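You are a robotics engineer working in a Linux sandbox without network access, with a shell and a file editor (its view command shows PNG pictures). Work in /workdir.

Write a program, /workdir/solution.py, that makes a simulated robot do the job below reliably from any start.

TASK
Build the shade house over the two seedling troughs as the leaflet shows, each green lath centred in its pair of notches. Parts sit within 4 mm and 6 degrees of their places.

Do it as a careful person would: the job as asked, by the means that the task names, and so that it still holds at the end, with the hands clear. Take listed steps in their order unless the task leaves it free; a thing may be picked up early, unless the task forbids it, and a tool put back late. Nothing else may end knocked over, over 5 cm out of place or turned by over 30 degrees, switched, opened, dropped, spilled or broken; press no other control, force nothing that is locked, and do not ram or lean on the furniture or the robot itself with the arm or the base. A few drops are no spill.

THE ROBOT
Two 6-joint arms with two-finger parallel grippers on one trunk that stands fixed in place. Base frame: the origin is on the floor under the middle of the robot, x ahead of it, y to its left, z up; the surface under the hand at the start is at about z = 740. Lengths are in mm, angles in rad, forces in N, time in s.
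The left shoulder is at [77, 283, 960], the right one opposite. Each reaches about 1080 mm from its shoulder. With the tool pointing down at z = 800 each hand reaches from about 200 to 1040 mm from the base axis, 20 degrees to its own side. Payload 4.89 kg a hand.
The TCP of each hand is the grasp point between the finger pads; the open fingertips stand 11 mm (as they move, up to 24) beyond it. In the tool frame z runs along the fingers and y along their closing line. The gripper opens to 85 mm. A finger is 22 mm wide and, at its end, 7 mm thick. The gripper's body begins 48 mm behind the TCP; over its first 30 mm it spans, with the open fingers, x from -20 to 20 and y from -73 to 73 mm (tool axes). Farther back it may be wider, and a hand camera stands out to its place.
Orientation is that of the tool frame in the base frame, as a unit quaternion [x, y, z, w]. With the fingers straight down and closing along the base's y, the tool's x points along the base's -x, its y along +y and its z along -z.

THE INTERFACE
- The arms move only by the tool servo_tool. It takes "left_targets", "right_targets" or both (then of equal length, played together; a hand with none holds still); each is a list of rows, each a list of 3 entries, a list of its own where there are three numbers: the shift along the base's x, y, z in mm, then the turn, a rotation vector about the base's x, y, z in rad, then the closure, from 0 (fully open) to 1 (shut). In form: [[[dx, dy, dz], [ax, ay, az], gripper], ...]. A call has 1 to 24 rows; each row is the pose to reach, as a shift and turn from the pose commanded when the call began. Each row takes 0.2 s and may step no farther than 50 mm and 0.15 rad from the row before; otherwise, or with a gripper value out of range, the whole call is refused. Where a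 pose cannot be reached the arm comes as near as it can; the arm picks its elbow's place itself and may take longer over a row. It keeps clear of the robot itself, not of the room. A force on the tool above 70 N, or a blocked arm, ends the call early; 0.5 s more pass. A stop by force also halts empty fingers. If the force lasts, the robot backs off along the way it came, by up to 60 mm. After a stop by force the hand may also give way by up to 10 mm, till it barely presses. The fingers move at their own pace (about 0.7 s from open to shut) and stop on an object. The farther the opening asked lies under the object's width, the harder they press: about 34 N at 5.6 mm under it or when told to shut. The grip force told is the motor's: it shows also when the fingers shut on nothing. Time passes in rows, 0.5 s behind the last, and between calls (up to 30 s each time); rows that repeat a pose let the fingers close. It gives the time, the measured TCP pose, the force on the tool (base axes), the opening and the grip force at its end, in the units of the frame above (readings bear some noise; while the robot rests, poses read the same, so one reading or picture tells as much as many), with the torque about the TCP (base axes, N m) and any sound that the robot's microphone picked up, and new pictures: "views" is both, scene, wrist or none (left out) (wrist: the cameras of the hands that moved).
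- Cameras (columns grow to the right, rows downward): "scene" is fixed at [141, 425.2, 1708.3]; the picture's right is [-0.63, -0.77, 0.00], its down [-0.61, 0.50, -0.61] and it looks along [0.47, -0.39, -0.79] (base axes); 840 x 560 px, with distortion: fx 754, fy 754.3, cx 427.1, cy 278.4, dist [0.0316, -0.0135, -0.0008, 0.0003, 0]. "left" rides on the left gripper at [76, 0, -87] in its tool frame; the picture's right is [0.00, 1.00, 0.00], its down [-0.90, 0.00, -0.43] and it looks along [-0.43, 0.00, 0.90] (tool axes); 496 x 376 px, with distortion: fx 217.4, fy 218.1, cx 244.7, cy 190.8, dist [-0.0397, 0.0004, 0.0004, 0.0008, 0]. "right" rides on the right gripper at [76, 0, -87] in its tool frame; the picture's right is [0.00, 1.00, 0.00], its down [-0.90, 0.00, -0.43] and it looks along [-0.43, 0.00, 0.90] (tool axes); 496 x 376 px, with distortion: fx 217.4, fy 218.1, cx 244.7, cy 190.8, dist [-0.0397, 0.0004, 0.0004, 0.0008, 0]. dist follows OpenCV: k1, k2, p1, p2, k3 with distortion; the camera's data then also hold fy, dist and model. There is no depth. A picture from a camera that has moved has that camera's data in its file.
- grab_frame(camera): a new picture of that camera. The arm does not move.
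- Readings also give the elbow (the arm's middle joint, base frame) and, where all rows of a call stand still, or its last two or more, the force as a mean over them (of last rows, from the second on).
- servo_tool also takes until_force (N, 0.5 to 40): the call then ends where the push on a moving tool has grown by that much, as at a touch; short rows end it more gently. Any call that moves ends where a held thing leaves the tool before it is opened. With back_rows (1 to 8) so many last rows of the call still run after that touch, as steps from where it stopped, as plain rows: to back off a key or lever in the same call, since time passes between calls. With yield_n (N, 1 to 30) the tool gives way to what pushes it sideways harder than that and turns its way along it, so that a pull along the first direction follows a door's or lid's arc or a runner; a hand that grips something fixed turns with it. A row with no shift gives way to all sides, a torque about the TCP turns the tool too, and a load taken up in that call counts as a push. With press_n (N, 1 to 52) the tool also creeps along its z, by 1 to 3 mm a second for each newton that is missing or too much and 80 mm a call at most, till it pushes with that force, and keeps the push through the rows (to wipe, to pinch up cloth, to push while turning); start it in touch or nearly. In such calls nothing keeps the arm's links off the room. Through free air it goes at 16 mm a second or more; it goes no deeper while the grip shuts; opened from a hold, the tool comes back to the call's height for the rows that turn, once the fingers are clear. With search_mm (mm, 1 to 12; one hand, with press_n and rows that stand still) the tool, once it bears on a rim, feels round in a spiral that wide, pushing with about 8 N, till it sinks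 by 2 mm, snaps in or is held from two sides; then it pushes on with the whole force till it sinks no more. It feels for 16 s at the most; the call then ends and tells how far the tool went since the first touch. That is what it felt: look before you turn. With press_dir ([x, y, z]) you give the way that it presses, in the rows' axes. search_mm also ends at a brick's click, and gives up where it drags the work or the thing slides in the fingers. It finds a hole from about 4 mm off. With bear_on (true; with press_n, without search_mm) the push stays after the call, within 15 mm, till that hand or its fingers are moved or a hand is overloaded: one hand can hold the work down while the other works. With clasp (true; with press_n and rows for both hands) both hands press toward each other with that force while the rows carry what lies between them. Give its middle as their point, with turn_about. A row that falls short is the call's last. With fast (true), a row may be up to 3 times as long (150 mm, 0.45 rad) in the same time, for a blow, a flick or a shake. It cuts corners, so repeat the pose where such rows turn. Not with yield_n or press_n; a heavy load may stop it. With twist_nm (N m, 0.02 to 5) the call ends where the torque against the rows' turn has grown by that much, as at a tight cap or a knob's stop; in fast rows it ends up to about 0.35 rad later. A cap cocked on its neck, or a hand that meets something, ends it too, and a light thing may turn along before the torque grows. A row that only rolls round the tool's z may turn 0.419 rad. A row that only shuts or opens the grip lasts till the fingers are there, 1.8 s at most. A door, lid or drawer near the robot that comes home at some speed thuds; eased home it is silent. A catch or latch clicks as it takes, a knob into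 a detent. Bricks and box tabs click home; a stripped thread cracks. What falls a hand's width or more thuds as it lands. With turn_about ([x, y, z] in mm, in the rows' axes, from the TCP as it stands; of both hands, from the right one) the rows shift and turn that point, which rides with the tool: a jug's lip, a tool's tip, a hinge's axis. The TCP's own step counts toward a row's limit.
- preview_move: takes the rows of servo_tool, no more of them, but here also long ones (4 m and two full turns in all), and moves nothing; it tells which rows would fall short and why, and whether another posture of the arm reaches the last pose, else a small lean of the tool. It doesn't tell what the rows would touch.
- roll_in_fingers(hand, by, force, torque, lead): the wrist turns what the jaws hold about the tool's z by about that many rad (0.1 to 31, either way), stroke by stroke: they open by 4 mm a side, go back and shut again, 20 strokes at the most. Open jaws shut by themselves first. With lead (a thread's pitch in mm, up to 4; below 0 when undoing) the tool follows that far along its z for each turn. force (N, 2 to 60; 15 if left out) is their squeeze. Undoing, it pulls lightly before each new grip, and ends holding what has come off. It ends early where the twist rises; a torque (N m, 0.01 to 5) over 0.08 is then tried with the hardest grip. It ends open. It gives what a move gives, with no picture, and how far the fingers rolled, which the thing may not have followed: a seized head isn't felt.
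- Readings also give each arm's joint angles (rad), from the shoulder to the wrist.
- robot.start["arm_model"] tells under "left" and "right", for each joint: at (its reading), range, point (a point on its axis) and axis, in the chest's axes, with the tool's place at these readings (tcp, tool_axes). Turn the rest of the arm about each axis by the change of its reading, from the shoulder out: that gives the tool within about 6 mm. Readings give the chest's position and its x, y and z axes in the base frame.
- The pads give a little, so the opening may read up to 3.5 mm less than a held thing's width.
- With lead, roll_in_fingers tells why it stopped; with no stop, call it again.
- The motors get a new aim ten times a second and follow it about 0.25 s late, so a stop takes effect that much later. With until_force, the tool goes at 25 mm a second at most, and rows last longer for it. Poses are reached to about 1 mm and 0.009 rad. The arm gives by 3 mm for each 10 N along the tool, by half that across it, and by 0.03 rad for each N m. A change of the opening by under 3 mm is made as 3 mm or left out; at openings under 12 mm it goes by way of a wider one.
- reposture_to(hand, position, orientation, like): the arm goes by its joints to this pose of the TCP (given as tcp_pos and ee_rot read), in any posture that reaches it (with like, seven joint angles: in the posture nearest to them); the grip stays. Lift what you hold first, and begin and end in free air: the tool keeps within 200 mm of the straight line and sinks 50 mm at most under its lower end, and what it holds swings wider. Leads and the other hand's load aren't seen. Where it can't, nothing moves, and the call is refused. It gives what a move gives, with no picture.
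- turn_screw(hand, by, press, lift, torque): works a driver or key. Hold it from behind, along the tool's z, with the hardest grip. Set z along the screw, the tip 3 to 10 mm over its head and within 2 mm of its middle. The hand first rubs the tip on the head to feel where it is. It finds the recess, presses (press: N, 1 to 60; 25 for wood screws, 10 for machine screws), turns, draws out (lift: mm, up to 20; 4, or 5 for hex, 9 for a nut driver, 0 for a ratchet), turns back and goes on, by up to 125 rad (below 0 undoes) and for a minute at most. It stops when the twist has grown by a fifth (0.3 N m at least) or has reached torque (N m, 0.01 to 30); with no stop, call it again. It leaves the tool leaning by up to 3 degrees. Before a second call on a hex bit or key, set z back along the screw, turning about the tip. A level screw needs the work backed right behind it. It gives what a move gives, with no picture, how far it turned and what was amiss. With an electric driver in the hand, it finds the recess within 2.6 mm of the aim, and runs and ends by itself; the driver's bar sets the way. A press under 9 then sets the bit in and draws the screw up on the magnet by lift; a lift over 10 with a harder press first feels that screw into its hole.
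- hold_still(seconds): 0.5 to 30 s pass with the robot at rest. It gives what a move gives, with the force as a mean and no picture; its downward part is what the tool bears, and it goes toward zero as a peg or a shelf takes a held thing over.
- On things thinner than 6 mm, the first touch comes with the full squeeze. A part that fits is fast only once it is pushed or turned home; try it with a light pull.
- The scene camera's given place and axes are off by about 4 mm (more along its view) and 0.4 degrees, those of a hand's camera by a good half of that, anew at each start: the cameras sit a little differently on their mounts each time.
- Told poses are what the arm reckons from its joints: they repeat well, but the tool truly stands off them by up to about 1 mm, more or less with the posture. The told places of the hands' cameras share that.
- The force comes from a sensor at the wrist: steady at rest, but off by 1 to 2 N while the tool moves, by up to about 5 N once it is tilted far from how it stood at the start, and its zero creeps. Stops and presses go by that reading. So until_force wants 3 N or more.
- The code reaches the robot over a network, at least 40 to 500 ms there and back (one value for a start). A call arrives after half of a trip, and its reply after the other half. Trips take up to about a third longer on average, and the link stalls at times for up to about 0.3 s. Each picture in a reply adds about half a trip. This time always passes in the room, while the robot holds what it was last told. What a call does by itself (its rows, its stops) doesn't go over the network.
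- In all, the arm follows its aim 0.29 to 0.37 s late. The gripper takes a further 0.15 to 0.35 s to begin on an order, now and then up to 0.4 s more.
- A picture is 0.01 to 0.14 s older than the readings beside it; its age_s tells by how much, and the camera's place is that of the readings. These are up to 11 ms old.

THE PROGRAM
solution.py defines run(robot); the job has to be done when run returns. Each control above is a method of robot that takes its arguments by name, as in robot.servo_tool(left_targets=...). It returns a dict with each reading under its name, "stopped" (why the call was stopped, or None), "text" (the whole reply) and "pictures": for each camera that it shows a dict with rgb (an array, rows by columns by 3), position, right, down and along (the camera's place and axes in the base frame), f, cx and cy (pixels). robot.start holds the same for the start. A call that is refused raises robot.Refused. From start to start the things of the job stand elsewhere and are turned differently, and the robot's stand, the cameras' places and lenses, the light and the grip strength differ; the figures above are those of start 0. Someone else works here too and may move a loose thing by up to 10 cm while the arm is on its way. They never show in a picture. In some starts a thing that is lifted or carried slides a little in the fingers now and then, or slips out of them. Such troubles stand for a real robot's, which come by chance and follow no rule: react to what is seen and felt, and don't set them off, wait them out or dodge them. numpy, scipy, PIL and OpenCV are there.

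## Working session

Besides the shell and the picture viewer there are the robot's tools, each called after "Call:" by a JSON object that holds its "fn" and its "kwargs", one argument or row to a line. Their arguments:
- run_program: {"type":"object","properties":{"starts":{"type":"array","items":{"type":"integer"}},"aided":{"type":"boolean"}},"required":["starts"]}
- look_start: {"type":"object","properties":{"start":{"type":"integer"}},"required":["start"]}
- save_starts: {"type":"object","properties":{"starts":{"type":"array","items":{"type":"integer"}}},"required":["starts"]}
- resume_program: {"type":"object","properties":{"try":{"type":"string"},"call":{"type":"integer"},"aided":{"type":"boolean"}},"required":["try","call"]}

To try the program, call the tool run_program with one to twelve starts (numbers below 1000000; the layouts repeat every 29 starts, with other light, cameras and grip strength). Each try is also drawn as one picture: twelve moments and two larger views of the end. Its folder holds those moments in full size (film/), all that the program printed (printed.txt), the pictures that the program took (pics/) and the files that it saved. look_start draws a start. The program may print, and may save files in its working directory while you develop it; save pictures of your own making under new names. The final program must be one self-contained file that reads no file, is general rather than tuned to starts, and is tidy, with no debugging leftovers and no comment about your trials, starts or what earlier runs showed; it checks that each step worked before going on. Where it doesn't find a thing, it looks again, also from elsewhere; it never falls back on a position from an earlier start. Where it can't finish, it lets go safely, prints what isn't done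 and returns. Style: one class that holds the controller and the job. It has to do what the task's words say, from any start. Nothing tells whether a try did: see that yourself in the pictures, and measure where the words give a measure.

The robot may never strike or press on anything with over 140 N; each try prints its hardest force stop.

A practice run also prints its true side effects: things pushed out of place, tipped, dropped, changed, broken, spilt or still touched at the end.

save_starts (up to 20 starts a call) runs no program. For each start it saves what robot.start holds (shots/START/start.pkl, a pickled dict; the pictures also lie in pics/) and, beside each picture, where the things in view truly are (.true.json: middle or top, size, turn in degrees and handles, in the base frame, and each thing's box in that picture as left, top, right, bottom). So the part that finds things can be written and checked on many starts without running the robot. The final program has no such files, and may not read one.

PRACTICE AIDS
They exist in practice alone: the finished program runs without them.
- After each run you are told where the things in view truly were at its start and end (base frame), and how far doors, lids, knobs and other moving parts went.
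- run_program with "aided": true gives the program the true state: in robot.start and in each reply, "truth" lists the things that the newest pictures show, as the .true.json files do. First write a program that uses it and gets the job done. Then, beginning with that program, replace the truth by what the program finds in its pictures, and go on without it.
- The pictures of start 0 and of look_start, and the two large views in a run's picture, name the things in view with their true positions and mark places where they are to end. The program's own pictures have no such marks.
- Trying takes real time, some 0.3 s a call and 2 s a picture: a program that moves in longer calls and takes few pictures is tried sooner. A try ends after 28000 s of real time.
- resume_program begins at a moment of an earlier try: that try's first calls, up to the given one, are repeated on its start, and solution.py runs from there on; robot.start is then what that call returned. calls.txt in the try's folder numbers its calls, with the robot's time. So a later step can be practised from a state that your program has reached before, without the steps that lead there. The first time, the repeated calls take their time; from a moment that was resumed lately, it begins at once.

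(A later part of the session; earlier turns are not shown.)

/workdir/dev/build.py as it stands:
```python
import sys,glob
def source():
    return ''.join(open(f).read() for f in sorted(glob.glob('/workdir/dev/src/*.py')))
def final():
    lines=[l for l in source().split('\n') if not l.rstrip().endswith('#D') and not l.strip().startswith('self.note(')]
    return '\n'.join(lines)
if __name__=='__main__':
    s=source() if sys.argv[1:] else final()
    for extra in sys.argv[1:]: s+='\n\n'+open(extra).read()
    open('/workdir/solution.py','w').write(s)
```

Call:
{"fn": "run_program", "kwargs": {
  "starts": [2009,2038,2067,2012],
  "aided": true
}}

```text
start 2009: the program ran to its end; ended at 812 s after 403 calls; force stops 0; side effects: none; picture: runs/033_start2009/film.png
truly, at the start (base frame, mm): seedling trough middle [471.0, 496.0, 772.0], turned 60.0 degrees; seedling trough middle [606.0, 472.0, 772.0], turned -92.0 degrees; round post middle [675.0, 488.0, 825.0], turned -90.0 degrees; round post middle [675.0, 428.0, 825.0], turned -90.0 degrees; round post middle [675.0, 368.0, 825.0], turned -90.0 degrees; round post middle [675.0, 308.0, 825.0], turned -90.0 degrees; notched beam middle [499.0, 98.0, 761.0], turned -90.0 degrees; notched beam middle [446.0, 98.0, 761.0], turned -90.0 degrees; green lath middle [595.0, -82.0, 757.0], turned -90.0 degrees; green lath middle [595.0, -126.0, 757.0], turned -90.0 degrees; green lath middle [595.0, -170.0, 757.0], turned -90.0 degrees; green lath middle [721.0, -180.0, 757.0], turned 178.0 degrees; green lath middle [595.0, -258.0, 757.0], turned -90.0 degrees; green lath middle [687.0, -338.0, 755.0], turned -100.0 degrees; black potting board middle [575.0, 98.0, 755.0], turned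 -90.0 degrees; shade house floor middle [630.0, 98.0, 762.0], turned -90.0 degrees
truly, at the end (base frame, mm): seedling trough middle [668.0, 98.0, 786.0], turned -90.0 degrees; seedling trough middle [592.0, 98.0, 786.0], turned 90.0 degrees; round post middle [560.0, -24.0, 827.0], turned -134.0 degrees; round post middle [700.0, -24.0, 827.0], turned -135.0 degrees; round post middle [560.0, 220.0, 827.0], turned -104.0 degrees; round post middle [700.0, 220.0, 827.0], turned -90.0 degrees; notched beam middle [560.0, 98.0, 891.0], turned -90.0 degrees; notched beam middle [700.0, 98.0, 891.0], turned -90.0 degrees; green lath middle [630.0, 42.0, 899.0], turned 90.0 degrees; green lath middle [629.0, 190.0, 899.0], turned -90.0 degrees; green lath middle [630.0, 153.0, 899.0], turned -90.0 degrees; green lath middle [630.0, 79.0, 899.0], turned 90.0 degrees; green lath middle [630.0, 116.0, 899.0], turned -90.0 degrees; green lath middle [630.0, 6.0, 899.0], turned -90.0 degrees
Setback: the fingers did not close on a lath
The shade house is built.

start 2038: the program ran to its end; ended at 800 s after 393 calls; force stops 0; side effects: none; picture: runs/033_start2038/film.png
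truly, at the start (base frame, mm): seedling trough middle [471.0, 496.0, 772.0], turned 60.0 degrees; seedling trough middle [606.0, 472.0, 772.0], turned -92.0 degrees; round post middle [675.0, 488.0, 825.0], turned -90.0 degrees; round post middle [675.0, 428.0, 825.0], turned -90.0 degrees; round post middle [675.0, 368.0, 825.0], turned -90.0 degrees; round post middle [675.0, 308.0, 825.0], turned -90.0 degrees; notched beam middle [499.0, 98.0, 761.0], turned -90.0 degrees; notched beam middle [446.0, 98.0, 761.0], turned -90.0 degrees; green lath middle [595.0, -82.0, 757.0], turned -90.0 degrees; green lath middle [595.0, -126.0, 757.0], turned -90.0 degrees; green lath middle [595.0, -170.0, 757.0], turned -90.0 degrees; green lath middle [721.0, -180.0, 757.0], turned 178.0 degrees; green lath middle [595.0, -258.0, 757.0], turned -90.0 degrees; green lath middle [687.0, -338.0, 755.0], turned -100.0 degrees; shade house floor middle [630.0, 98.0, 762.0], turned -90.0 degrees; black potting board middle [575.0, 98.0, 755.0], turned -90.0 degrees
truly, at the end (base frame, mm): seedling trough middle [668.0, 98.0, 786.0], turned -90.0 degrees; seedling trough middle [592.0, 98.0, 786.0], turned 90.0 degrees; round post middle [560.0, -24.0, 827.0], turned -135.0 degrees; round post middle [700.0, -24.0, 827.0], turned -135.0 degrees; round post middle [560.0, 220.0, 827.0], turned -105.0 degrees; round post middle [700.0, 220.0, 827.0], turned -90.0 degrees; notched beam middle [560.0, 98.0, 891.0], turned -90.0 degrees; notched beam middle [701.0, 98.0, 891.0], turned -90.0 degrees; green lath middle [631.0, 43.0, 899.0], turned -90.0 degrees; green lath middle [630.0, 190.0, 899.0], turned -90.0 degrees; green lath middle [630.0, 153.0, 899.0], turned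 -90.0 degrees; green lath middle [630.0, 79.0, 899.0], turned 90.0 degrees; green lath middle [630.0, 116.0, 899.0], turned -90.0 degrees; green lath middle [630.0, 6.0, 899.0], turned -90.0 degrees
Setback: the fingers did not close on a lath
The shade house is built.

start 2067: the program ran to its end; ended at 778 s after 446 calls; force stops 0; side effects: none; picture: runs/033_start2067/film.png
truly, at the start (base frame, mm): seedling trough middle [471.0, 496.0, 772.0], turned 60.0 degrees; seedling trough middle [606.0, 472.0, 772.0], turned -92.0 degrees; round post middle [675.0, 488.0, 825.0], turned -90.0 degrees; round post middle [675.0, 428.0, 825.0], turned -90.0 degrees; round post middle [675.0, 368.0, 825.0], turned -90.0 degrees; round post middle [675.0, 308.0, 825.0], turned -90.0 degrees; notched beam middle [499.0, 98.0, 761.0], turned -90.0 degrees; notched beam middle [446.0, 98.0, 761.0], turned -90.0 degrees; green lath middle [595.0, -82.0, 757.0], turned -90.0 degrees; green lath middle [595.0, -126.0, 757.0], turned -90.0 degrees; green lath middle [595.0, -170.0, 757.0], turned -90.0 degrees; green lath middle [721.0, -180.0, 757.0], turned 178.0 degrees; green lath middle [595.0, -258.0, 757.0], turned -90.0 degrees; green lath middle [687.0, -338.0, 755.0], turned -100.0 degrees; shade house floor middle [630.0, 98.0, 762.0], turned -90.0 degrees; black potting board middle [575.0, 98.0, 755.0], turned -90.0 degrees
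truly, at the end (base frame, mm): seedling trough middle [667.0, 98.0, 786.0], turned -90.0 degrees; seedling trough middle [591.0, 98.0, 786.0], turned 90.0 degrees; round post middle [560.0, -24.0, 827.0], turned -135.0 degrees; round post middle [700.0, -24.0, 827.0], turned -132.0 degrees; round post middle [560.0, 220.0, 827.0], turned -105.0 degrees; round post middle [700.0, 220.0, 827.0], turned -90.0 degrees; notched beam middle [560.0, 98.0, 891.0], turned -90.0 degrees; notched beam middle [699.0, 98.0, 891.0], turned -90.0 degrees; green lath middle [629.0, 43.0, 899.0], turned 90.0 degrees; green lath middle [629.0, 190.0, 899.0], turned -90.0 degrees; green lath middle [629.0, 153.0, 899.0], turned -90.0 degrees; green lath middle [629.0, 80.0, 899.0], turned 90.0 degrees; green lath middle [629.0, 116.0, 899.0], turned -90.0 degrees; green lath middle [628.0, 6.0, 899.0], turned -90.0 degrees
Setback: a beam slipped out of the fingers
Setback: the fingers did not close on a lath
The shade house is built.

start 2012: the program ran to its end; ended at 694 s after 420 calls; force stops 0; side effects: none; picture: runs/033_start2012/film.png
truly, at the start (base frame, mm): seedling trough middle [617.0, 321.0, 772.0], turned -124.0 degrees; seedling trough middle [897.0, 326.0, 769.0], turned -74.0 degrees; round post middle [825.0, 388.0, 825.0], turned -90.0 degrees; round post middle [825.0, 328.0, 825.0], turned -90.0 degrees; round post middle [825.0, 268.0, 825.0], turned -90.0 degrees; round post middle [825.0, 208.0, 825.0], turned -90.0 degrees; notched beam middle [649.0, -2.0, 761.0], turned -90.0 degrees; notched beam middle [604.0, 45.0, 761.0], turned 92.0 degrees; green lath middle [745.0, -182.0, 757.0], turned -90.0 degrees; green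 lath middle [745.0, -226.0, 757.0], turned -90.0 degrees; green lath middle [745.0, -270.0, 757.0], turned -90.0 degrees; green lath middle [745.0, -314.0, 757.0], turned -90.0 degrees; green lath middle [772.0, -361.0, 757.0], turned -84.0 degrees; green lath middle [745.0, -402.0, 757.0], turned -90.0 degrees; black potting board middle [725.0, -2.0, 755.0], turned -90.0 degrees; shade house floor middle [780.0, -2.0, 762.0], turned -90.0 degrees
truly, at the end (base frame, mm): seedling trough middle [818.0, -2.0, 786.0], turned 90.0 degrees; seedling trough middle [742.0, -2.0, 786.0], turned -90.0 degrees; round post middle [710.0, 120.0, 827.0], turned -120.0 degrees; round post middle [850.0, -124.0, 827.0], turned -120.0 degrees; round post middle [850.0, 120.0, 827.0], turned -105.0 degrees; round post middle [710.0, -124.0, 827.0], turned -120.0 degrees; notched beam middle [710.0, -1.0, 891.0], turned -90.0 degrees; notched beam middle [850.0, -2.0, 891.0], turned 90.0 degrees; green lath middle [780.0, -94.0, 899.0], turned -90.0 degrees; green lath middle [779.0, 17.0, 899.0], turned -90.0 degrees; green lath middle [779.0, 90.0, 899.0], turned -90.0 degrees; green lath middle [779.0, 53.0, 899.0], turned -90.0 degrees; green lath middle [780.0, -20.0, 899.0], turned -90.0 degrees; green lath middle [780.0, -57.0, 899.0], turned -90.0 degrees
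Setback: something has been moved
The shade house is built.
```

```bash
cd /workdir && grep -h close runs/033_*/notes.txt | head -30; python dev/build.py && python -m py_compile solution.py && wc solution.py && awk 'length>120' solution.py | wc -l && grep -n "note\b\|#D\|truth\|open(" solution.py | head
```

```text
[62]   close 39.5 39.6 0.2
[63]   close 35.5 39.6 15.9
[85]   close 39.5 39.6 0.0
[86]   close 35.5 39.6 16.2
[108]   close 17.5 18.2 1.0
[109]   close 13.5 17.5 17.9
[131]   close 17.5 18.2 1.1
[132]   close 13.5 18.2 17.8
[152]   close 17.5 18.2 1.0
[153]   close 13.5 17.5 17.6
[176]   close 17.5 17.5 0.1
[177]   close 13.5 17.5 17.5
[198]   close 21.5 22.1 0.5
[199]   close 17.5 22.1 17.2
[217]   close 21.5 22.1 1.7
[218]   close 17.5 22.1 16.8
[237]   close 15.5 15.8 1.8
[238]   close 11.5 15.8 16.7
[257]   close 15.5 16.5 0.7
[258]   close 11.5 15.8 18.0
[281]   close 15.5 15.8 1.2
[282]   close 11.5 15.8 17.0
[301]   close 15.5 15.8 0.3
[302]   close 11.5 15.8 16.1
[323]   close 15.5 15.8 0.1
[324]   close 11.5 15.8 16.1
[345]   close 10.5 7.9 4.0
[346]   close 6.5 5.9 0.1
[348] PRINT Setback: the fingers did not close on a lath
[377]   close 15.5 15.8 2.1
 1532 10518 84784 solution.py
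0
```

```bash
cd /workdir && for f in runs/033_*/notes.txt; do echo $f; grep -h " close " $f | awk 'NR%2==0{printf "%s ", $NF} END{print ""}'; done; grep -n "def close_on" -A32 solution.py
```

```text
runs/033_start2009/notes.txt
15.9 16.2 17.9 17.8 17.6 17.5 17.2 16.8 16.7 18.0 17.0 16.1 16.1 0.1 2.1 
runs/033_start2012/notes.txt
18.4 17.2 17.2 17.4 17.4 17.7 16.5 18.1 18.2 18.3 18.4 17.7 19.0 18.7 
runs/033_start2038/notes.txt
20.8 19.1 19.7 18.8 19.3 19.3 20.8 20.7 19.8 20.1 20.4 20.0 19.6 36.1 2.1 
runs/033_start2067/notes.txt
22.3 21.7 21.0 21.4 21.4 22.1 23.4 23.8 23.5 22.5 25.6 23.1 25.6 25.2 42.8 3.7 
1257:    def close_on(self, hand, width):
1258-        """Shuts the fingers by steps, lest they wedge on a corner; tells whether they hold a thing this wide."""
1259-        for opening in (width - 0.5, width - 4.5):
1260-            self.set_opening(hand, opening)
1261-        if hand.squeeze < 10:
1262-            return False
1263-        self.set_opening(hand, 0.0)
1264-        return abs(hand.gap - width) < 4.5
1265-
1266-    def pick_up(self, plan):
1267-        """Looks at the part from just above it, takes it as planned and lifts it."""
1268-        hand, part, grip = plan.hand, plan.part, plan.grip
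1269-        hand.opening, planned, tool = plan.gap, part.pose, part.pose @ plan.turn @ grip.take
1270-        hand.tried += [tool, plan.goal @ grip.hold]
1271-        if not self.travel(hand, self.backed_off(tool, HOVER)):
1272-            raise RuntimeError(f"a {part.kind} is out of the arm's reach")
1273-        top = max(pose[2, 3] + np.abs(pose[2, :3]) @ half + radius for pose, half, radius in self.solids(part))
1274-        self.reach_down(hand, part, tool, min(top + 8 - carry(tool, self.tip_reach(plan.gap) * UP)[2], HOVER - 5))
1275-        views, known = [self.look(hand)], len(self.things())
1276-        self.check_things(views)
1277-        if len(self.things()) == known:
1278-            self.refit(part, views, (0.7, 0.7, 0.3, 0.2, 0.2, 0.5), (4, 4, 0.7, 1, 1, 2))
1279-        if len(self.things()) < known or max(apart(part.pose, planned)) > 5:
1280-            self.glide(hand, self.backed_off(tool, HOVER))
1281-            raise RuntimeError("something has been moved")
1282-        tool = part.pose @ plan.turn @ grip.take
1283-        self.reach_down(hand, part, tool, 0.0)
1284-        if not self.close_on(hand, grip.width):
1285-            self.set_opening(hand, max(plan.gap, hand.gap + RELEASE))
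1286-            self.glide(hand, self.backed_off(tool, HOVER))
1287-            self.lose(part)
1288-            raise RuntimeError(f"the fingers did not close on a {part.kind}")
1289-        if part.seat is not None:
```

```bash
cd /workdir && sed -n 1,420p solution.py
```

```text
"""Builds the shade house: troughs, posts, beams and laths, in the leaflet's order.

Lengths are in mm. Poses are 4x4 matrices in the base frame. A part's own frame has its
origin in the part's middle, x along its length and z out of its upper face.
"""
import itertools
from types import SimpleNamespace as Record

import cv2
import numpy as np
from scipy.spatial.transform import Rotation

SIDE = {"left": 1, "right": -1}
UPPER_ARM, FOREARM, WRIST_OFFSET, WRIST_LINK, HAND_LENGTH = 425.0, 392.0, 134.0, 100.0, 242.0
CAMERA = (76.0, 0.0, -87.0)
OPEN, RELEASE, HOVER, LIFT, MARGIN = 85.0, 5.5, 65.0, 30.0, 14.0
TABLE_Z, BOARD, CRUISE = 740.0, 12.0, 1060.0
SIZE = {
    "board": (860.0, 320.0, BOARD),
    "rack": (220.0, 30.0, 18.0),
    "leaflet": (420.0, 297.0, 2.0),
    "floor": (280.0, 176.0, 20.0),
    "trough": (160.0, 40.0, 30.0),
    "post": (138.0, 18.0, 18.0),
    "beam": (280.0, 22.0, 18.0),
    "lath": (200.0, 16.0, 11.0),
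}
HOLE_X, HOLE_Y, RECESS_Y = 122.0, 70.0, 38.0
RECESS_DEPTH, NOTCH_DEPTH, PLANT_HEIGHT = 6.0, 6.0, 10.0
TENON, TENON_RADIUS, CHAMFER, TAPER = 14.0, 5.0, 2.0, 2.0
SEAT_DEPTH = {"trough": RECESS_DEPTH, "post": TENON, "beam": TENON, "lath": NOTCH_DEPTH}
# Where to feel for a seat, one attempt after the other: mm along and across the part.
NUDGES = ((0, 0), (0, 0), (0, 1.4), (0, -1.4), (1.3, 0), (-1.3, 0), (0, 2.8), (0, -2.8))
NOTCHES = (np.arange(6) - 2.5) * 220 / 6
RACK_ON_BOARD = (-300.0, 100.0, 15.0)
RACK_HOLES = (-90.0, -30.0, 30.0, 90.0)
LEAFLET_LEAN = 62.0
# Heights over the table at which a stray part may have come to lie.
RESTS = (0, 12, 30, 55, 85, 120, 160)
# Each kind's colour as log(red / green), log(blue / green) and how far it may stray.
COLOUR = {
    "board": (0.02, 0.0, 0.07),
    "leaflet": (0.02, -0.04, 0.07),
    "rack": (0.12, -0.25, 0.10),
    "floor": (0.29, -0.27, 0.07),
    "trough": (0.19, 0.12, 0.11),
    "post": (0.23, -0.40, 0.065),
    "beam": (0.30, -0.29, 0.07),
    "lath": (-0.28, -0.32, 0.11),
}
LOOKALIKE = {"post": "rack", "beam": "floor", "floor": "beam", "leaflet": "trough"}
# Ways for a thing to stand out by colour: how much its surround counts, and on which sides (0: both as one).
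CONTRASTS = {"all round": (0.6, [0]), "in front": (1.0, [-1]), "each side": (0.85, [-1, 1])}
# Colour casts of a camera to try, in the same terms, until it has seen the floor.
CASTS = ((0.0, 0.0), (-0.15, 0.1), (0.15, -0.1), (-0.1, -0.1), (0.1, 0.1))
# The table top about the middle of the work; walls stand behind it and beside it.
TABLE_X, TABLE_Y, CELL = (-270.0, 430.0), (-680.0, 680.0), 2.5
UP = np.array([0.0, 0.0, 1.0])
TOOL_DOWN = np.diag([-1.0, 1.0, -1.0, 1.0])


def frame(at=(0, 0, 0), turn=(0, 0, 0)):
    """The pose with this origin and this rotation vector."""
    pose = np.eye(4)
    pose[:3, :3] = cv2.Rodrigues(np.array(turn, float))[0]
    pose[:3, 3] = at
    return pose


def spin(axis, degrees):
    return frame(turn=np.eye(3)["xyz".index(axis)] * np.radians(degrees))


def inverse(pose):
    result = np.eye(4)
    result[:3, :3] = pose[:3, :3].T
    result[:3, 3] = -pose[:3, 3] @ pose[:3, :3]
    return result


def carry(pose, points):
    return points @ pose[:3, :3].T + pose[:3, 3]


def turn_of(pose):
    return Rotation.from_matrix(pose[:3, :3]).as_rotvec()


def length(vectors):
    return np.linalg.norm(vectors, axis=-1)


def unit(vectors):
    return vectors / np.maximum(length(vectors), 1e-9)[..., None]


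def raised(pose, height):
    return frame((0, 0, height)) @ pose


def apart(first, second):
    """The distance in mm and the angle in degrees between two poses."""
    return length(first[:3, 3] - second[:3, 3]), np.degrees(length(turn_of(first @ inverse(second))))


def tool_at(place, yaw=0.0, pitch=0.0):
    """The tool pointing down, pitched toward its camera's side and then turned about the vertical."""
    return frame(place) @ spin("z", yaw) @ spin("y", pitch) @ TOOL_DOWN


def rectangle(x0, x1, y0, y1):
    return [(x0, y0), (x1, y0), (x1, y1), (x0, y1)]


def circle(centre, radius, sides=16):
    """Corners, anticlockwise, of a polygon whose sides touch the circle."""
    angles = np.arange(sides) * 2 * np.pi / sides
    return np.add(centre, np.c_[np.cos(angles), np.sin(angles)] * radius / np.cos(np.pi / sides))


# The turns that leave a part looking the same.
SYMMETRIES = {
    "trough": [spin("z", 0), spin("z", 180)],
    "post": [spin("y", end) @ spin("x", roll) for end in (0, 180) for roll in range(0, 360, 15)],
    "beam": [spin("z", 0), spin("z", 180)],
    "lath": [spin("z", turn) @ spin("x", roll) for turn in (0, 180) for roll in (0, 180)],
}


class ShadeHouseBuilder:
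    """Finds the parts with the hand cameras, plans the grips and builds the house.

    A step that goes wrong in a way that another attempt may mend raises RuntimeError.
    """

    def __init__(self, robot):
        self.robot = robot
        self.outlines = {kind: self.build_outline(kind) for kind in SIZE}
        self.hand_shapes, self.grip_tables = {}, {}
        counts = {"trough": 2, "post": 4, "beam": 2, "lath": 6}
        self.parts = [Record(kind=kind, pose=None, seat=None, last_place=(650.0, 0.0), searches=0, strayed=False)
                      for kind in SIZE for _ in range(counts.get(kind, 1))]
        self.board, self.rack, self.leaflet, self.floor = self.parts[:4]
        self.middle = np.array([650.0, 0.0, TABLE_Z])
        self.seats = []
        self.bumps = 0
        self.hands = {}
        for name, side in SIDE.items():
            base = np.add(robot.start["chest position"], robot.start["arm_model"][name]["point"][0])
            self.hands[name] = Record(name=name, side=side, base=base, rest=tool_at((400, 400 * side, CRUISE)),
                                      parked=False, opening=OPEN, load=None, grip=None, width=0.0, tried=[],
                                      mounts=[], mount=None, camera_fix=np.eye(4), cast=(0.0, 0.0))
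        self.take_readings(robot.start)

    # ---------------------------------------------------------- reach and room

    @staticmethod
    def posture(hand, tools):
        """Where the arm lies for these tool poses, and how awkward that is (inf: out of reach)."""
        tools = np.array(tools).reshape(-1, 4, 4)
        along = tools[:, :3, 2]
        wrist = tools[:, :3, 3] - HAND_LENGTH * along
        away = (wrist - hand.base)[:, :2]
        heading = np.arctan2(away[:, 1], away[:, 0]) + hand.side * np.arcsin(np.minimum(WRIST_OFFSET / length(away), 1))
        axis = np.c_[-np.sin(heading), np.cos(heading), 0 * heading]
        link = np.cross(along, axis)
        bend, link = length(link), unit(link)
        knuckle = wrist - WRIST_LINK * link
        reach = knuckle + hand.side * WRIST_OFFSET * axis - hand.base
        stretch = length(reach)
        forward = (stretch ** 2 + UPPER_ARM ** 2 - FOREARM ** 2) / (2 * stretch)
        rise = np.sqrt(np.maximum(UPPER_ARM ** 2 - forward ** 2, 0))
        elbow = unit(reach) * forward[:, None] + np.cross(unit(reach), axis) * rise[:, None]
        roll = np.arctan2(np.sum(np.cross(link, tools[:, :3, 0]) * along, 1), -np.sum(link * tools[:, :3, 0], 1))
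        across = -np.minimum(hand.side * tools[:, 1, 3], hand.side * wrist[:, 1])
        effort = (np.maximum(stretch - 740, 0) / 35) ** 2 + 0.1 * roll ** 2 + np.maximum(across, 0) / 300
        past = np.max([(stretch - 797) / 15, (220 - stretch) / 30, (0.55 - bend) / 0.12, (np.abs(roll) - 2.75) / 0.25,
                       (across - 270) / 50], 0)
        effort += np.where(past < 1, 30 * np.maximum(past, 0) ** 2, np.inf)
        joints = [wrist, knuckle] + [hand.base + reach + share * (elbow - reach) for share in (0, 0.25, 0.5)]
        return Record(effort=effort, yaw=heading + roll, joints=np.vstack(joints))

    def robot_spheres(self, hand, tools, gap):
        """Spheres (x, y, z, radius) that cover the hand, wrist and forearm at all these tool poses."""
        shape, joints = self.hand_spheres(gap), self.posture(hand, tools).joints
        return np.vstack([self.swept(shape, tools), np.c_[joints, np.full(len(joints), 62.0)]])

    @staticmethod
    def swept(spheres, poses):
        return np.vstack([np.c_[carry(pose, spheres[:, :3]), spheres[:, 3]] for pose in poses])

    @staticmethod
    def part_spheres(kind):
        x, y, z = np.array(SIZE[kind]) / 2
        radius = min(y, z, 9.0)
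        steps = [np.linspace(radius - half, half - radius, min(int(np.ceil(2 * half / radius)) - 1, 36))
                 for half in (x, y, z)]
        return np.array([(*place, radius) for place in itertools.product(*steps)])

    def clearance(self, spheres, things, enough=40.0):
        """The least distance from the spheres to the table, the walls and the things, up to enough."""
        low, high = spheres[:, :3] - spheres[:, 3:], spheres[:, :3] + spheres[:, 3:]
        least = min(enough, *(low.min(0) - self.middle)[1:] - (TABLE_Y[0], 0),
                    *(TABLE_X[1], TABLE_Y[1]) - (high.max(0) - self.middle)[:2])
        for pose, half, radius in itertools.chain(*map(self.solids, things)):
            extent = np.abs(pose[:3, :3]) @ half + radius + max(least, 0)
            near = spheres[np.all((low < pose[:3, 3] + extent) & (high > pose[:3, 3] - extent), 1)]
            if len(near):
                beyond = np.abs(carry(inverse(pose), near[:, :3])) - half
                distance = length(np.maximum(beyond, 0)) + np.minimum(beyond.max(1), 0)
                least = min(least, np.min(distance - near[:, 3]) - radius)
        return least

    def room_for(self, kind, poses, things, enough=40.0):
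        """The clearance of a part of this kind at all these poses."""
        return self.clearance(self.swept(self.part_spheres(kind), poses), things, enough)

    def between(self, hand, start, goal, stride=45.0):
        """Even steps from start to goal, turning the way round that the wrist allows."""
        ends = []
        for pose, near in zip((start, goal), self.posture(hand, [start, goal]).yaw):
            lean = unit(np.cross(pose[:3, 2], UP)) * np.arccos(np.clip(-pose[2, 2], -1, 1))
            level = frame(turn=-lean) @ pose @ TOOL_DOWN
            yaw = near + (np.arctan2(level[1, 0], level[0, 0]) - near + np.pi) % (2 * np.pi) - np.pi
            ends.append(np.r_[pose[:3, 3], lean, yaw])
        change = ends[1] - ends[0]
        count = int(max(length(change[:3]) / stride, (length(change[3:6]) + abs(change[6])) / 0.11)) + 1
        steps = np.linspace(*ends, count + 1)[1:]
        return [frame(step[:3], step[3:6]) @ frame(turn=step[6] * UP) @ TOOL_DOWN for step in steps]

    def route(self, hand, start, goal, gap, load=None, grip=None):
        """Corners of the lowest free way up, across and down to the goal; None if there is none."""
        things = [thing for thing in self.things() if thing is not load]

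        def room(tools):
            spheres = self.robot_spheres(hand, tools, gap)
            if load is not None:
                carried = self.swept(self.part_spheres(load.kind), np.array(tools) @ inverse(grip))
                spheres = np.vstack([spheres, carried])
            return self.clearance(spheres, things, MARGIN + 1)

        def within_reach(tools):
            return np.isfinite(self.posture(hand, tools).effort).all()

        def free(first, second):
            tools = self.between(hand, first, second, 15.0)
            return within_reach(tools) and room(tools) >= MARGIN

        def ladder(end):
            rungs, least = [], min(room([end]) - 2, -1)
            for height in np.arange(0, max(1160 - end[2, 3], 1), 15.0):
                rung = raised(end, height)
                space = room([rung])
                if height and (space < least or not within_reach(rung)):
                    break
                if space >= MARGIN:
                    rungs.append(rung)
            return rungs

        ladders = [ladder(start), ladder(goal)]
        if not all(ladders):
            return None
        for top in sorted({round(rung[2, 3] / 15) * 15 for rung in ladders[0] + ladders[1]}):
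            ends = [min(rungs, key=lambda rung: abs(rung[2, 3] - top)) for rungs in ladders]
            if free(*ends):
                return ends + [goal]
        corners = self.detour(ladders, free)
        return corners and corners + [goal]

    @staticmethod
    def detour(ladders, free):
        """Grows random free steps from two sets of poses till they join; None if they don't."""
        chance = np.random.default_rng(0)
        trees = [[[rung] for rung in rungs] for rungs in ladders]
        for side in (0, 1) * 150:
            way = trees[side][chance.integers(len(trees[side]))]
            place = way[-1][:3, 3]
            step = frame(place + chance.normal((-10, 0, 15), 45), chance.normal(0, 0.1, 3)) @ frame(-place) @ way[-1]
            if free(way[-1], step):
                trees[side].append(way + [step])
                other = max(trees[1 - side], key=lambda other: 2 * other[-1][2, 3] - sum(apart(other[-1], step)))
                if free(step, other[-1]):
                    return (way + [step] + other[::-1])[::1 - 2 * side]
        return None

    # ------------------------------------------------------------------ moving

    def take_readings(self, reply):
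        for name, hand in self.hands.items():
            hand.tool = frame(reply[name + "_tcp_pos"], Rotation.from_quat(reply[name + "_ee_rot"]).as_rotvec())
            hand.gap, hand.squeeze = reply[name + "_finger_gap"], reply[name + "_gripper_force"]
            if hand.load is not None:
                hand.load.pose = hand.tool @ inverse(hand.grip)

    def play(self, hand, tools, **options):
        """Sends the tool through these poses and tells whether it was stopped on the way."""
        closure = float(np.clip(1 - hand.opening / OPEN, 0, 1))
        for first in range(0, len(tools), 24):
            distance, angle = apart(hand.tool, tools[first])
            if distance > 49 or angle > 8.4:
                break
            rows = [[(tool[:3, 3] - hand.tool[:3, 3]).tolist(), turn_of(tool @ inverse(hand.tool)).tolist(), closure]
                    for tool in tools[first:first + 24]]
            reply = self.robot.servo_tool(**{hand.name + "_targets": rows}, **options)
            self.take_readings(reply)
            self.check_load(hand)
            if reply["stopped"]:
                return True
        return False

    def check_load(self, hand):
        """Notices when the fingers have lost what they held."""
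        if hand.load is not None and hand.gap < hand.width - 5:
            part, hand.load = hand.load, None
            self.lose(part)
            raise RuntimeError(f"a {part.kind} slipped out of the fingers")

    def glide(self, hand, goal, stride=45.0):
        """Goes straight to the goal through free air, and back again if it meets something."""
        start = hand.tool
        if self.play(hand, self.between(hand, start, goal, stride)):
            self.bumps += 1
            self.play(hand, self.between(hand, hand.tool, start, 20.0))
            raise RuntimeError("the arm was stopped on its way")

    def feel(self, hand, goal, force, stride=2.5):
        """Creeps to the goal and tells whether the tool touched something first."""
        return self.play(hand, self.between(hand, hand.tool, goal, stride), until_force=force)

    def set_opening(self, hand, opening):
        if opening != hand.opening:
            hand.opening = opening
            self.play(hand, [hand.tool] * 3)

    def travel(self, hand, goal):
        """Goes round everything to the goal and tells whether it got there."""
        for other in self.hands.values():
            if other is not hand and not other.parked:
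                self.park(other)
        hand.parked = False
        return self.follow_route(hand, goal)

    def follow_route(self, hand, goal):
        for _ in range(2):
            corners = self.route(hand, hand.tool, goal, max(hand.gap, hand.opening), hand.load, hand.grip)
            if corners is None:
                return False
            for corner in corners:
                if max(apart(hand.tool, corner)) > (1.5 if corner is goal else 6):
                    self.glide(hand, corner)
            if max(apart(hand.tool, goal)) < 3:
                return True
        return False

    def park(self, hand, blind=False):
        """Takes the hand out of the other arm's way: round the known things, or else up and over everything."""
        if blind or not self.follow_route(hand, hand.rest):
            self.glide(hand, raised(hand.tool, max(0, CRUISE - hand.tool[2, 3])), 20.0)
            if blind or not self.follow_route(hand, hand.rest):
                self.glide(hand, hand.rest)
        hand.parked = True

    # ------------------------------------------------------------------ shapes

    @staticmethod
    def face_edges(face, loops, width, weight=1.0, step=7.0, ridge=0.0):
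        """Edge samples of a flat face whose material lies to the left of its loops.

        A row holds the point, the direction into the face, the face's normal, the
        face's width there, the sample's weight and, for a thin bright rim, its width.
        """
        rows = []
        for loop in loops:
            corners = np.array(loop, float)
            for a, b in zip(corners, np.roll(corners, -1, 0)):
                side = length(b - a)
                count = 1 if side < 5 else max(5, int(side / step))
                margin = min(2.5 / side, 0.25)
                inward = np.array([a[1] - b[1], b[0] - a[0], 0]) / side
                for share in np.linspace(margin, 1 - margin, count) if count > 1 else [0.5]:
                    point = carry(face, np.append(a + share * (b - a), 0))
                    rows.append(np.r_[point, face[:3, :3] @ inward, face[:3, 2], width, weight, ridge])
        return np.array(rows)

    def build_outline(self, kind):
        x, y, z = np.array(SIZE[kind]) / 2
        top, bottom = frame((0, 0, z)), spin("x", 180) @ frame((0, 0, z))
        flanks = [spin("x", 90) @ frame((0, 0, y)), spin("z", 180) @ spin("x", 90) @ frame((0, 0, y))]
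        ends = [spin("z", turn) @ spin("x", 90) @ frame((0, 0, x)) for turn in (90, -90)]
        plan, edges = rectangle(-x, x, -y, y), self.face_edges
        if kind == "floor":
            holes = [circle((i * HOLE_X, j * HOLE_Y), 5.3)[::-1] for i in (-1, 1) for j in (-1, 1)]
            faces = [edges(top, [plan] + holes, 10)]
        elif kind == "trough":
            wall = frame((0, TAPER / 2 - y, 0)) @ spin("x", 90 + np.degrees(TAPER / 2 / z))
            faces = [edges(top, [rectangle(1 - x, x - 1, 1 - y, y - 1)], 30, step=5, ridge=2.0),
                     edges(bottom, [rectangle(TAPER - x, x - TAPER, TAPER - y, y - TAPER)], 30)]
            tapered = [(TAPER - x, -z), (x - TAPER, -z), (x, z), (-x, z)]
            faces += [edges(spin("z", turn) @ wall, [tapered], 25) for turn in (0, 180)]
        elif kind == "beam":
            cuts = [-x] + [n + side for n in NOTCHES for side in (-9.4, 9.4)] + [x]
            teeth = [rectangle(a, b, -y, y) for a, b in zip(cuts[::2], cuts[1::2])]
            holes = [circle((i * HOLE_X, 0), 5.6)[::-1] for i in (-1, 1)]
            comb = [(-x, -z), (x, -z), (x, z)]
            for n in NOTCHES[::-1]:
                comb += [(n + 8.5, z), (n + 8.5, z - NOTCH_DEPTH), (n - 8.5, z - NOTCH_DEPTH), (n - 8.5, z)]
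            faces = [edges(top, teeth, 16), edges(top, holes, 5), edges(bottom, [plan], 20), edges(bottom, holes, 5)]
            faces += [edges(flank, [comb + [(-x, z)]], 10) for flank in flanks]
            faces += [edges(end, [rectangle(-y, y, -z, z)], 18) for end in ends]
        elif kind == "lath":
            faces = [edges(face, [plan], 2 * y) for face in (top, bottom)]
            faces += [edges(flank, [rectangle(-x, x, -z, z)], 2 * z) for flank in flanks]
            faces += [edges(end, [rectangle(-y, y, -z, z)], 2 * z) for end in ends]
        else:
            faces = [edges(top, [plan], 10, step=12)]
        return np.vstack([np.c_[face, np.full(len(face), n)] for n, face in enumerate(faces)])

    @staticmethod
    def post_outline(eye):
        """Edge samples of a post as they show from this eye, in the post's frame."""
```

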